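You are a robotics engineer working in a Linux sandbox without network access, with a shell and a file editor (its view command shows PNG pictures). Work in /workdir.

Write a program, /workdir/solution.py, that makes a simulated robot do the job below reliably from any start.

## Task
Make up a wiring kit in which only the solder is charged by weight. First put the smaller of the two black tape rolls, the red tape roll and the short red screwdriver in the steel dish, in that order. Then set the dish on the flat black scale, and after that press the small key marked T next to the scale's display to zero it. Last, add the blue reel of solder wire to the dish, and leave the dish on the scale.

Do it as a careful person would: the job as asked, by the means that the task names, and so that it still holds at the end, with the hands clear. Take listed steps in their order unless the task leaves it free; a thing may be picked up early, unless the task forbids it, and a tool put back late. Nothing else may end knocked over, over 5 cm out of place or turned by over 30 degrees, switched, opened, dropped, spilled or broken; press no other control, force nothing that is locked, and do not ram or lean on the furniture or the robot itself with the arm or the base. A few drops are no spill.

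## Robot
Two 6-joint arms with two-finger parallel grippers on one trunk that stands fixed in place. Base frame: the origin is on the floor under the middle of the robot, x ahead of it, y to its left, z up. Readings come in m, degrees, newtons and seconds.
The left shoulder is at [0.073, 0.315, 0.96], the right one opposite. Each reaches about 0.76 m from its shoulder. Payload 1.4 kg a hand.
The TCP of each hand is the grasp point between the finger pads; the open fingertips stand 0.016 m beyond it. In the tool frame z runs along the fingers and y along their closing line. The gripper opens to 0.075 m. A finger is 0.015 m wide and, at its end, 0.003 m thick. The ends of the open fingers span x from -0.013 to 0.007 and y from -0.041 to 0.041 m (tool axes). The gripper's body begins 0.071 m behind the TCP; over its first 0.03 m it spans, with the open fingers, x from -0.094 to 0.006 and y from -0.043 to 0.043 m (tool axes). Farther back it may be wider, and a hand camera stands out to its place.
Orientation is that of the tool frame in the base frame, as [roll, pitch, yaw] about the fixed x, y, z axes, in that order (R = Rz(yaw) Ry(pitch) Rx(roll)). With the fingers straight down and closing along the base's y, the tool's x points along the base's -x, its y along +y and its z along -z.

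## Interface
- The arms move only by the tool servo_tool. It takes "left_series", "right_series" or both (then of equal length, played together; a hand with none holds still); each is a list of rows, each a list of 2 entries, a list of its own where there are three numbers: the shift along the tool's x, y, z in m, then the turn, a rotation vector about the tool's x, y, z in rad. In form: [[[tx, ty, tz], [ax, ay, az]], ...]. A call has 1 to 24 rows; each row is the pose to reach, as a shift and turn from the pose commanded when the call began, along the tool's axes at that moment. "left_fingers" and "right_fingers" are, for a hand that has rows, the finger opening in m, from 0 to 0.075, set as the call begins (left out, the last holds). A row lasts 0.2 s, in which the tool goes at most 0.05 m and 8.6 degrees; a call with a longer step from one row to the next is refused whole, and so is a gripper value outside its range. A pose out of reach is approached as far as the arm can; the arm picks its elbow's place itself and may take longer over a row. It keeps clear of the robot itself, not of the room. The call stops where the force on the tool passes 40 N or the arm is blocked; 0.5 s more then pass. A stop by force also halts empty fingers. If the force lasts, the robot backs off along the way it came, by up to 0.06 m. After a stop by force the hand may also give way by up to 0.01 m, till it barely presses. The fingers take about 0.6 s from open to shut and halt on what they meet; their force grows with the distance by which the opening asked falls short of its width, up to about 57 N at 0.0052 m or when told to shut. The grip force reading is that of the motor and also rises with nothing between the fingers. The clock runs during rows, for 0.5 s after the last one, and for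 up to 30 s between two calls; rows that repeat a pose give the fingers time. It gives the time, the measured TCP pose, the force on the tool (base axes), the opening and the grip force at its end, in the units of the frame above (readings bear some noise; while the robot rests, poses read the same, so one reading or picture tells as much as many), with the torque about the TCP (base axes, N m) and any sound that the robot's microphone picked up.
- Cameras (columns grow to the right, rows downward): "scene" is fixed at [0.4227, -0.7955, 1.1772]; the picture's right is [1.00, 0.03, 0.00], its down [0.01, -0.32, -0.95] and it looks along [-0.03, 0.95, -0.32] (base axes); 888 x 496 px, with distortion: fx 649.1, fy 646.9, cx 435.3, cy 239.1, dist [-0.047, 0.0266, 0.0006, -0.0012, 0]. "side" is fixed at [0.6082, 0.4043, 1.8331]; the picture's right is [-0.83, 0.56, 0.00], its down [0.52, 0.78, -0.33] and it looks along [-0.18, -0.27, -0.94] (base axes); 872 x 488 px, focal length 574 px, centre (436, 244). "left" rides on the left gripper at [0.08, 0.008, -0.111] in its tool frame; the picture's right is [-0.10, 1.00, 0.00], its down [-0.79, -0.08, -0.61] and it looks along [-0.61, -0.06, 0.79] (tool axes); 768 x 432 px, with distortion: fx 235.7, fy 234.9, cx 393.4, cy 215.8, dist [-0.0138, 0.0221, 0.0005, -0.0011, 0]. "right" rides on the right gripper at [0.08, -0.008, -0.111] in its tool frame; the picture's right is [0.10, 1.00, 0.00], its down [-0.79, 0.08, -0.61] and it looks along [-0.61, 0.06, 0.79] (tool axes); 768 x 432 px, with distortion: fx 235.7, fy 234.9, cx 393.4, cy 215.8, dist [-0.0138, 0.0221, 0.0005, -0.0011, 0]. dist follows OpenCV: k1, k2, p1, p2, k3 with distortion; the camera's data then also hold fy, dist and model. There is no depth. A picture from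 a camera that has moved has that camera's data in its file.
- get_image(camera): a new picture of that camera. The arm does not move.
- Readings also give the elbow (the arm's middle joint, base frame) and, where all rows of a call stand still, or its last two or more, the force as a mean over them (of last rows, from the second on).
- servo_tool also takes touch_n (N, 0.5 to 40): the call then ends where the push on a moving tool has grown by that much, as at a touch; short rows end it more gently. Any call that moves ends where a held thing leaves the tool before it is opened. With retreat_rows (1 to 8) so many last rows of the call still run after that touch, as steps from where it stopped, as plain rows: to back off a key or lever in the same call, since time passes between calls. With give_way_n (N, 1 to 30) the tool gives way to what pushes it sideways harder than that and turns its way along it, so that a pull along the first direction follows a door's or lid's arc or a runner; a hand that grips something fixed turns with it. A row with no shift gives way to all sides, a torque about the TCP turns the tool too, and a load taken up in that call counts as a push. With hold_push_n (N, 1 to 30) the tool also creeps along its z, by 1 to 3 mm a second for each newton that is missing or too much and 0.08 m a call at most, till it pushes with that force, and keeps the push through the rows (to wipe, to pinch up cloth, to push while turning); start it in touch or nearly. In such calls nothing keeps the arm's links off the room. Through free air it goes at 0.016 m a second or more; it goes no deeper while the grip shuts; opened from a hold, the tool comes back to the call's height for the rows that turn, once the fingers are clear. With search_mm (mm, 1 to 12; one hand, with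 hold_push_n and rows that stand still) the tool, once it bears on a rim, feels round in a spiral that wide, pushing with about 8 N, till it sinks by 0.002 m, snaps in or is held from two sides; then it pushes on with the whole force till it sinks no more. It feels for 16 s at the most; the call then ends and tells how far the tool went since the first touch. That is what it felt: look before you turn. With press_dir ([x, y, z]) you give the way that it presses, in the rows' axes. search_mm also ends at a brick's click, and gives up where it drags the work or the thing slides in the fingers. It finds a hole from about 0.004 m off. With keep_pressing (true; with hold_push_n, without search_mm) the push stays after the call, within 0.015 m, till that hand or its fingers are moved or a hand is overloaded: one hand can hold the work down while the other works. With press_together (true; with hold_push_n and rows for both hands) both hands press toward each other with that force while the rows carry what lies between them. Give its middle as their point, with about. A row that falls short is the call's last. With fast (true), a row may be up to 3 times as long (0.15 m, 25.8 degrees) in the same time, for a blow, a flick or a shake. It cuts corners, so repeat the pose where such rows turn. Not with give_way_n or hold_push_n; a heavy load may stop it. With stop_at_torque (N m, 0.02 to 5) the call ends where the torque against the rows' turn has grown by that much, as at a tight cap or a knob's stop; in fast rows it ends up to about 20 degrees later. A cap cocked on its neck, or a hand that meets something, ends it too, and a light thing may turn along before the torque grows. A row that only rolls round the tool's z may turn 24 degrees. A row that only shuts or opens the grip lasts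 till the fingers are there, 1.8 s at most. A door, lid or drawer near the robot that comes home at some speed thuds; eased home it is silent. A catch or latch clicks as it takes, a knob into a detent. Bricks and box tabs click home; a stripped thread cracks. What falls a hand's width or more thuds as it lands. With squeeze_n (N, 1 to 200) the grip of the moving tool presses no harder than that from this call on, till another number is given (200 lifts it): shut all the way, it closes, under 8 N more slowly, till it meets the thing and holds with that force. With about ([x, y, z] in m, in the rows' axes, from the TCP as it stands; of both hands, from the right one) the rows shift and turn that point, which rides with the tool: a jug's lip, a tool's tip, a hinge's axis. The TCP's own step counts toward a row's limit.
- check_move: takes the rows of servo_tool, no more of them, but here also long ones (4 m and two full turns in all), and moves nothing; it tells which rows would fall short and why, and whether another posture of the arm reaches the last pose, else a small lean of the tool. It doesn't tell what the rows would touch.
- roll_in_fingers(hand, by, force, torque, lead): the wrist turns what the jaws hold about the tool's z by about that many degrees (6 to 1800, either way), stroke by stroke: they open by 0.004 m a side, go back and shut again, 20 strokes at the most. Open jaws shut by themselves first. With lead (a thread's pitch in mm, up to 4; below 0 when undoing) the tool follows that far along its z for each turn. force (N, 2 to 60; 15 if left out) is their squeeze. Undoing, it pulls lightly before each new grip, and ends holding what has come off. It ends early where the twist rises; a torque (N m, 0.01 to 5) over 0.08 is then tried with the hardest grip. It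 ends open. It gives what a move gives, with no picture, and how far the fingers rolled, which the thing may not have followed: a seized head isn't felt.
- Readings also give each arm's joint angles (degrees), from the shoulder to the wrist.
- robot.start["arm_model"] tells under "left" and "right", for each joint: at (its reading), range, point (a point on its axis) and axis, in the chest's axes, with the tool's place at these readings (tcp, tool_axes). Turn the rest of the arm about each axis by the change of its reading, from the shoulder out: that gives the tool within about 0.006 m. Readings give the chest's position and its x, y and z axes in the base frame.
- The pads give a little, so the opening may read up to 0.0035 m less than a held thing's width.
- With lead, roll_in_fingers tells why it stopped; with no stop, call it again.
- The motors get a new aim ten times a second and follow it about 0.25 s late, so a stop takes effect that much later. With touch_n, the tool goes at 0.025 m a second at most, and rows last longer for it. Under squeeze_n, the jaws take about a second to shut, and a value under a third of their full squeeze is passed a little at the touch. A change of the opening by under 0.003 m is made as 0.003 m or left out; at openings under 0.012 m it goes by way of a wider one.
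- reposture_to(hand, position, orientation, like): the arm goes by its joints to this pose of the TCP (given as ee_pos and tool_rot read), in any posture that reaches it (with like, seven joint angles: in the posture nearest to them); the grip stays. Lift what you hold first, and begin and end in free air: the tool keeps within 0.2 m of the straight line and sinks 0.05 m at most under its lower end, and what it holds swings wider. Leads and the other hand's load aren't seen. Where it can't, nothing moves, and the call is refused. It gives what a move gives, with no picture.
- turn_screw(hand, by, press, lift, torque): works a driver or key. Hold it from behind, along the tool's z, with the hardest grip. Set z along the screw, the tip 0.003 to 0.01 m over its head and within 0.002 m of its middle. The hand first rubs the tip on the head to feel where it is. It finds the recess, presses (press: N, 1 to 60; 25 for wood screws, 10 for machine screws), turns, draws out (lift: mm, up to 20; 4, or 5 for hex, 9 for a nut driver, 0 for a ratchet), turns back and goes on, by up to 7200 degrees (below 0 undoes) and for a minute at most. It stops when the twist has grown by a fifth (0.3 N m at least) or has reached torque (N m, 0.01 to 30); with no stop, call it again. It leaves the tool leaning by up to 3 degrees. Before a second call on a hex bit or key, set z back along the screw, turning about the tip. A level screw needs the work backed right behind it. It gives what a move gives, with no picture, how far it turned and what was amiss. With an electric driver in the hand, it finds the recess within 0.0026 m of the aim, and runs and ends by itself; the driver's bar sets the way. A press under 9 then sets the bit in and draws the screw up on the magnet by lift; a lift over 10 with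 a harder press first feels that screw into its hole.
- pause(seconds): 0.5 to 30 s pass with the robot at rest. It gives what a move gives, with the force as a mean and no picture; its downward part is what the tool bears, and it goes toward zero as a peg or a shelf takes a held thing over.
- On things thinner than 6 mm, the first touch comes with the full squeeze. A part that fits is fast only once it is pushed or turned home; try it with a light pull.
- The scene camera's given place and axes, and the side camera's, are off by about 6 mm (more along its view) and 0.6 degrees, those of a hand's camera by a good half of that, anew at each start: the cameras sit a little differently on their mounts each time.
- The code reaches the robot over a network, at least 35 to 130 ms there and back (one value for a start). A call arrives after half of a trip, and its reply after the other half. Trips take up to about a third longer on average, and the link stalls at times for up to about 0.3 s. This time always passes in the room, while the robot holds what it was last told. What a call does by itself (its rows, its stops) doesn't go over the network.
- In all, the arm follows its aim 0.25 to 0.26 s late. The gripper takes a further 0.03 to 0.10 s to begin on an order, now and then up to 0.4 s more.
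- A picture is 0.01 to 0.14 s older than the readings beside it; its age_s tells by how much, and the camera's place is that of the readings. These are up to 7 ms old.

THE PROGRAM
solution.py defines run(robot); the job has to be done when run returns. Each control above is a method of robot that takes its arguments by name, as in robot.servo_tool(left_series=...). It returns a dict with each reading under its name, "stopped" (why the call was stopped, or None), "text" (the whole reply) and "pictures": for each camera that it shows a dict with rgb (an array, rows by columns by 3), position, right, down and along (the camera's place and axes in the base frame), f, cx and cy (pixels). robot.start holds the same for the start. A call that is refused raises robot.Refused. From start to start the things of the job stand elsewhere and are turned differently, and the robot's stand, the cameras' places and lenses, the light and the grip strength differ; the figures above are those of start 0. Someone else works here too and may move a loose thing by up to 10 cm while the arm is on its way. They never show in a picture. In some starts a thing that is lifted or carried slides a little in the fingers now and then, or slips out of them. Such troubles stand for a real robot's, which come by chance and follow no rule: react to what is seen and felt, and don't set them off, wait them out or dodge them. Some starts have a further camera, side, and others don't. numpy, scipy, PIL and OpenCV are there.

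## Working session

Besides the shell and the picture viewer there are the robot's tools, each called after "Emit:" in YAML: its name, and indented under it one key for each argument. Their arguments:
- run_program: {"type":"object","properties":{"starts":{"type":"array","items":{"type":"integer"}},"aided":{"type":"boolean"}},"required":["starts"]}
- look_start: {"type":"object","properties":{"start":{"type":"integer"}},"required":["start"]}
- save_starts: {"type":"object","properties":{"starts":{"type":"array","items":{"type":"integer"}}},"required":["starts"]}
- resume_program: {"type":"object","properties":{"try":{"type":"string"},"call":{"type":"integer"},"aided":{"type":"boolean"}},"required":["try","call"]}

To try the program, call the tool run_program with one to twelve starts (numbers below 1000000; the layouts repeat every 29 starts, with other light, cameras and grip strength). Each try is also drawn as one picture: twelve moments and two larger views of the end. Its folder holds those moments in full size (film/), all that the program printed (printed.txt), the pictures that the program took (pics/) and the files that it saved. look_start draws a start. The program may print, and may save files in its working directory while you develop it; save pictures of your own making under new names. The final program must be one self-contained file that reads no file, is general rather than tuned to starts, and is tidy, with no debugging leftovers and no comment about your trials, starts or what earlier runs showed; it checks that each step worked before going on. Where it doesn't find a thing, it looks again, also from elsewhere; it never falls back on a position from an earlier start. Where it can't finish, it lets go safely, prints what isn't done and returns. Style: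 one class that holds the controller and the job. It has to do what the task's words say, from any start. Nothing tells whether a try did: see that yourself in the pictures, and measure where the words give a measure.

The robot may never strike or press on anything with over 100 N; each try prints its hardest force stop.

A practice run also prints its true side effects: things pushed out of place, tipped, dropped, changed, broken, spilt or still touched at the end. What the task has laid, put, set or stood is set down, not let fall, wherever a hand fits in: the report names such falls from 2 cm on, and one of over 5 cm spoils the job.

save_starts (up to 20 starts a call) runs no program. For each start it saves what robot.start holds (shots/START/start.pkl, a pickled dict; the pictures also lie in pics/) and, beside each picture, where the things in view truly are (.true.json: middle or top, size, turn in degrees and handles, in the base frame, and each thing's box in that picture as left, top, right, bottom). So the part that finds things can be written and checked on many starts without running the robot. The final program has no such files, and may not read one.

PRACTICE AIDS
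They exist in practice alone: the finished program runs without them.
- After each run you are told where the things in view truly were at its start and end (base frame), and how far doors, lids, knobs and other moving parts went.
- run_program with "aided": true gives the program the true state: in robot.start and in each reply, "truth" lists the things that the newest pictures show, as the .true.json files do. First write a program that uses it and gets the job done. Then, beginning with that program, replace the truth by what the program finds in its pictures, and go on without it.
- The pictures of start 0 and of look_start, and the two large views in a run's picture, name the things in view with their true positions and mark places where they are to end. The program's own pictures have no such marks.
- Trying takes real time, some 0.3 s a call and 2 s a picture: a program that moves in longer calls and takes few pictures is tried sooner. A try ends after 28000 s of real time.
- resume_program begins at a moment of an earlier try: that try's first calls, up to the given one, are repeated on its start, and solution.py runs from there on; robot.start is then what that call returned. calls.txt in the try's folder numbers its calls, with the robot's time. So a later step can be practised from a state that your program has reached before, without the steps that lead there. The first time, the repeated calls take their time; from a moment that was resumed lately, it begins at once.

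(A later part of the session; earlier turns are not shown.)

View /workdir/view/a.png

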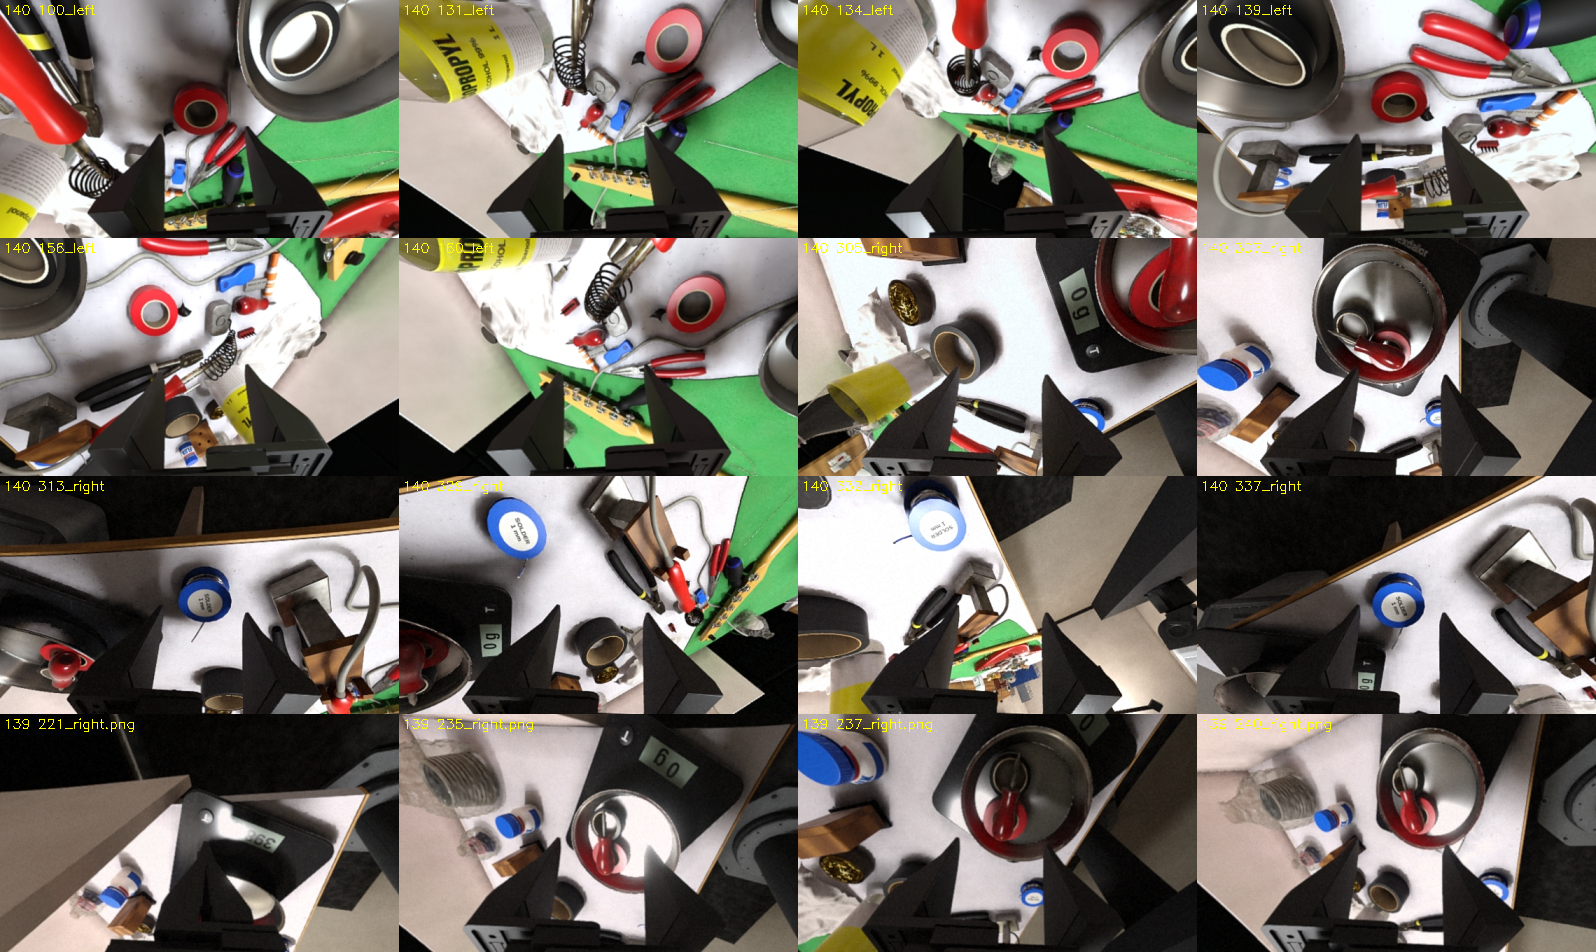

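```bash
cd /workdir && cmp solution.py runs/040_start142/solution.py && cmp solution.py runs/037_start131/solution.py && echo "final file = tested file"
```

```text
final file = tested file
```

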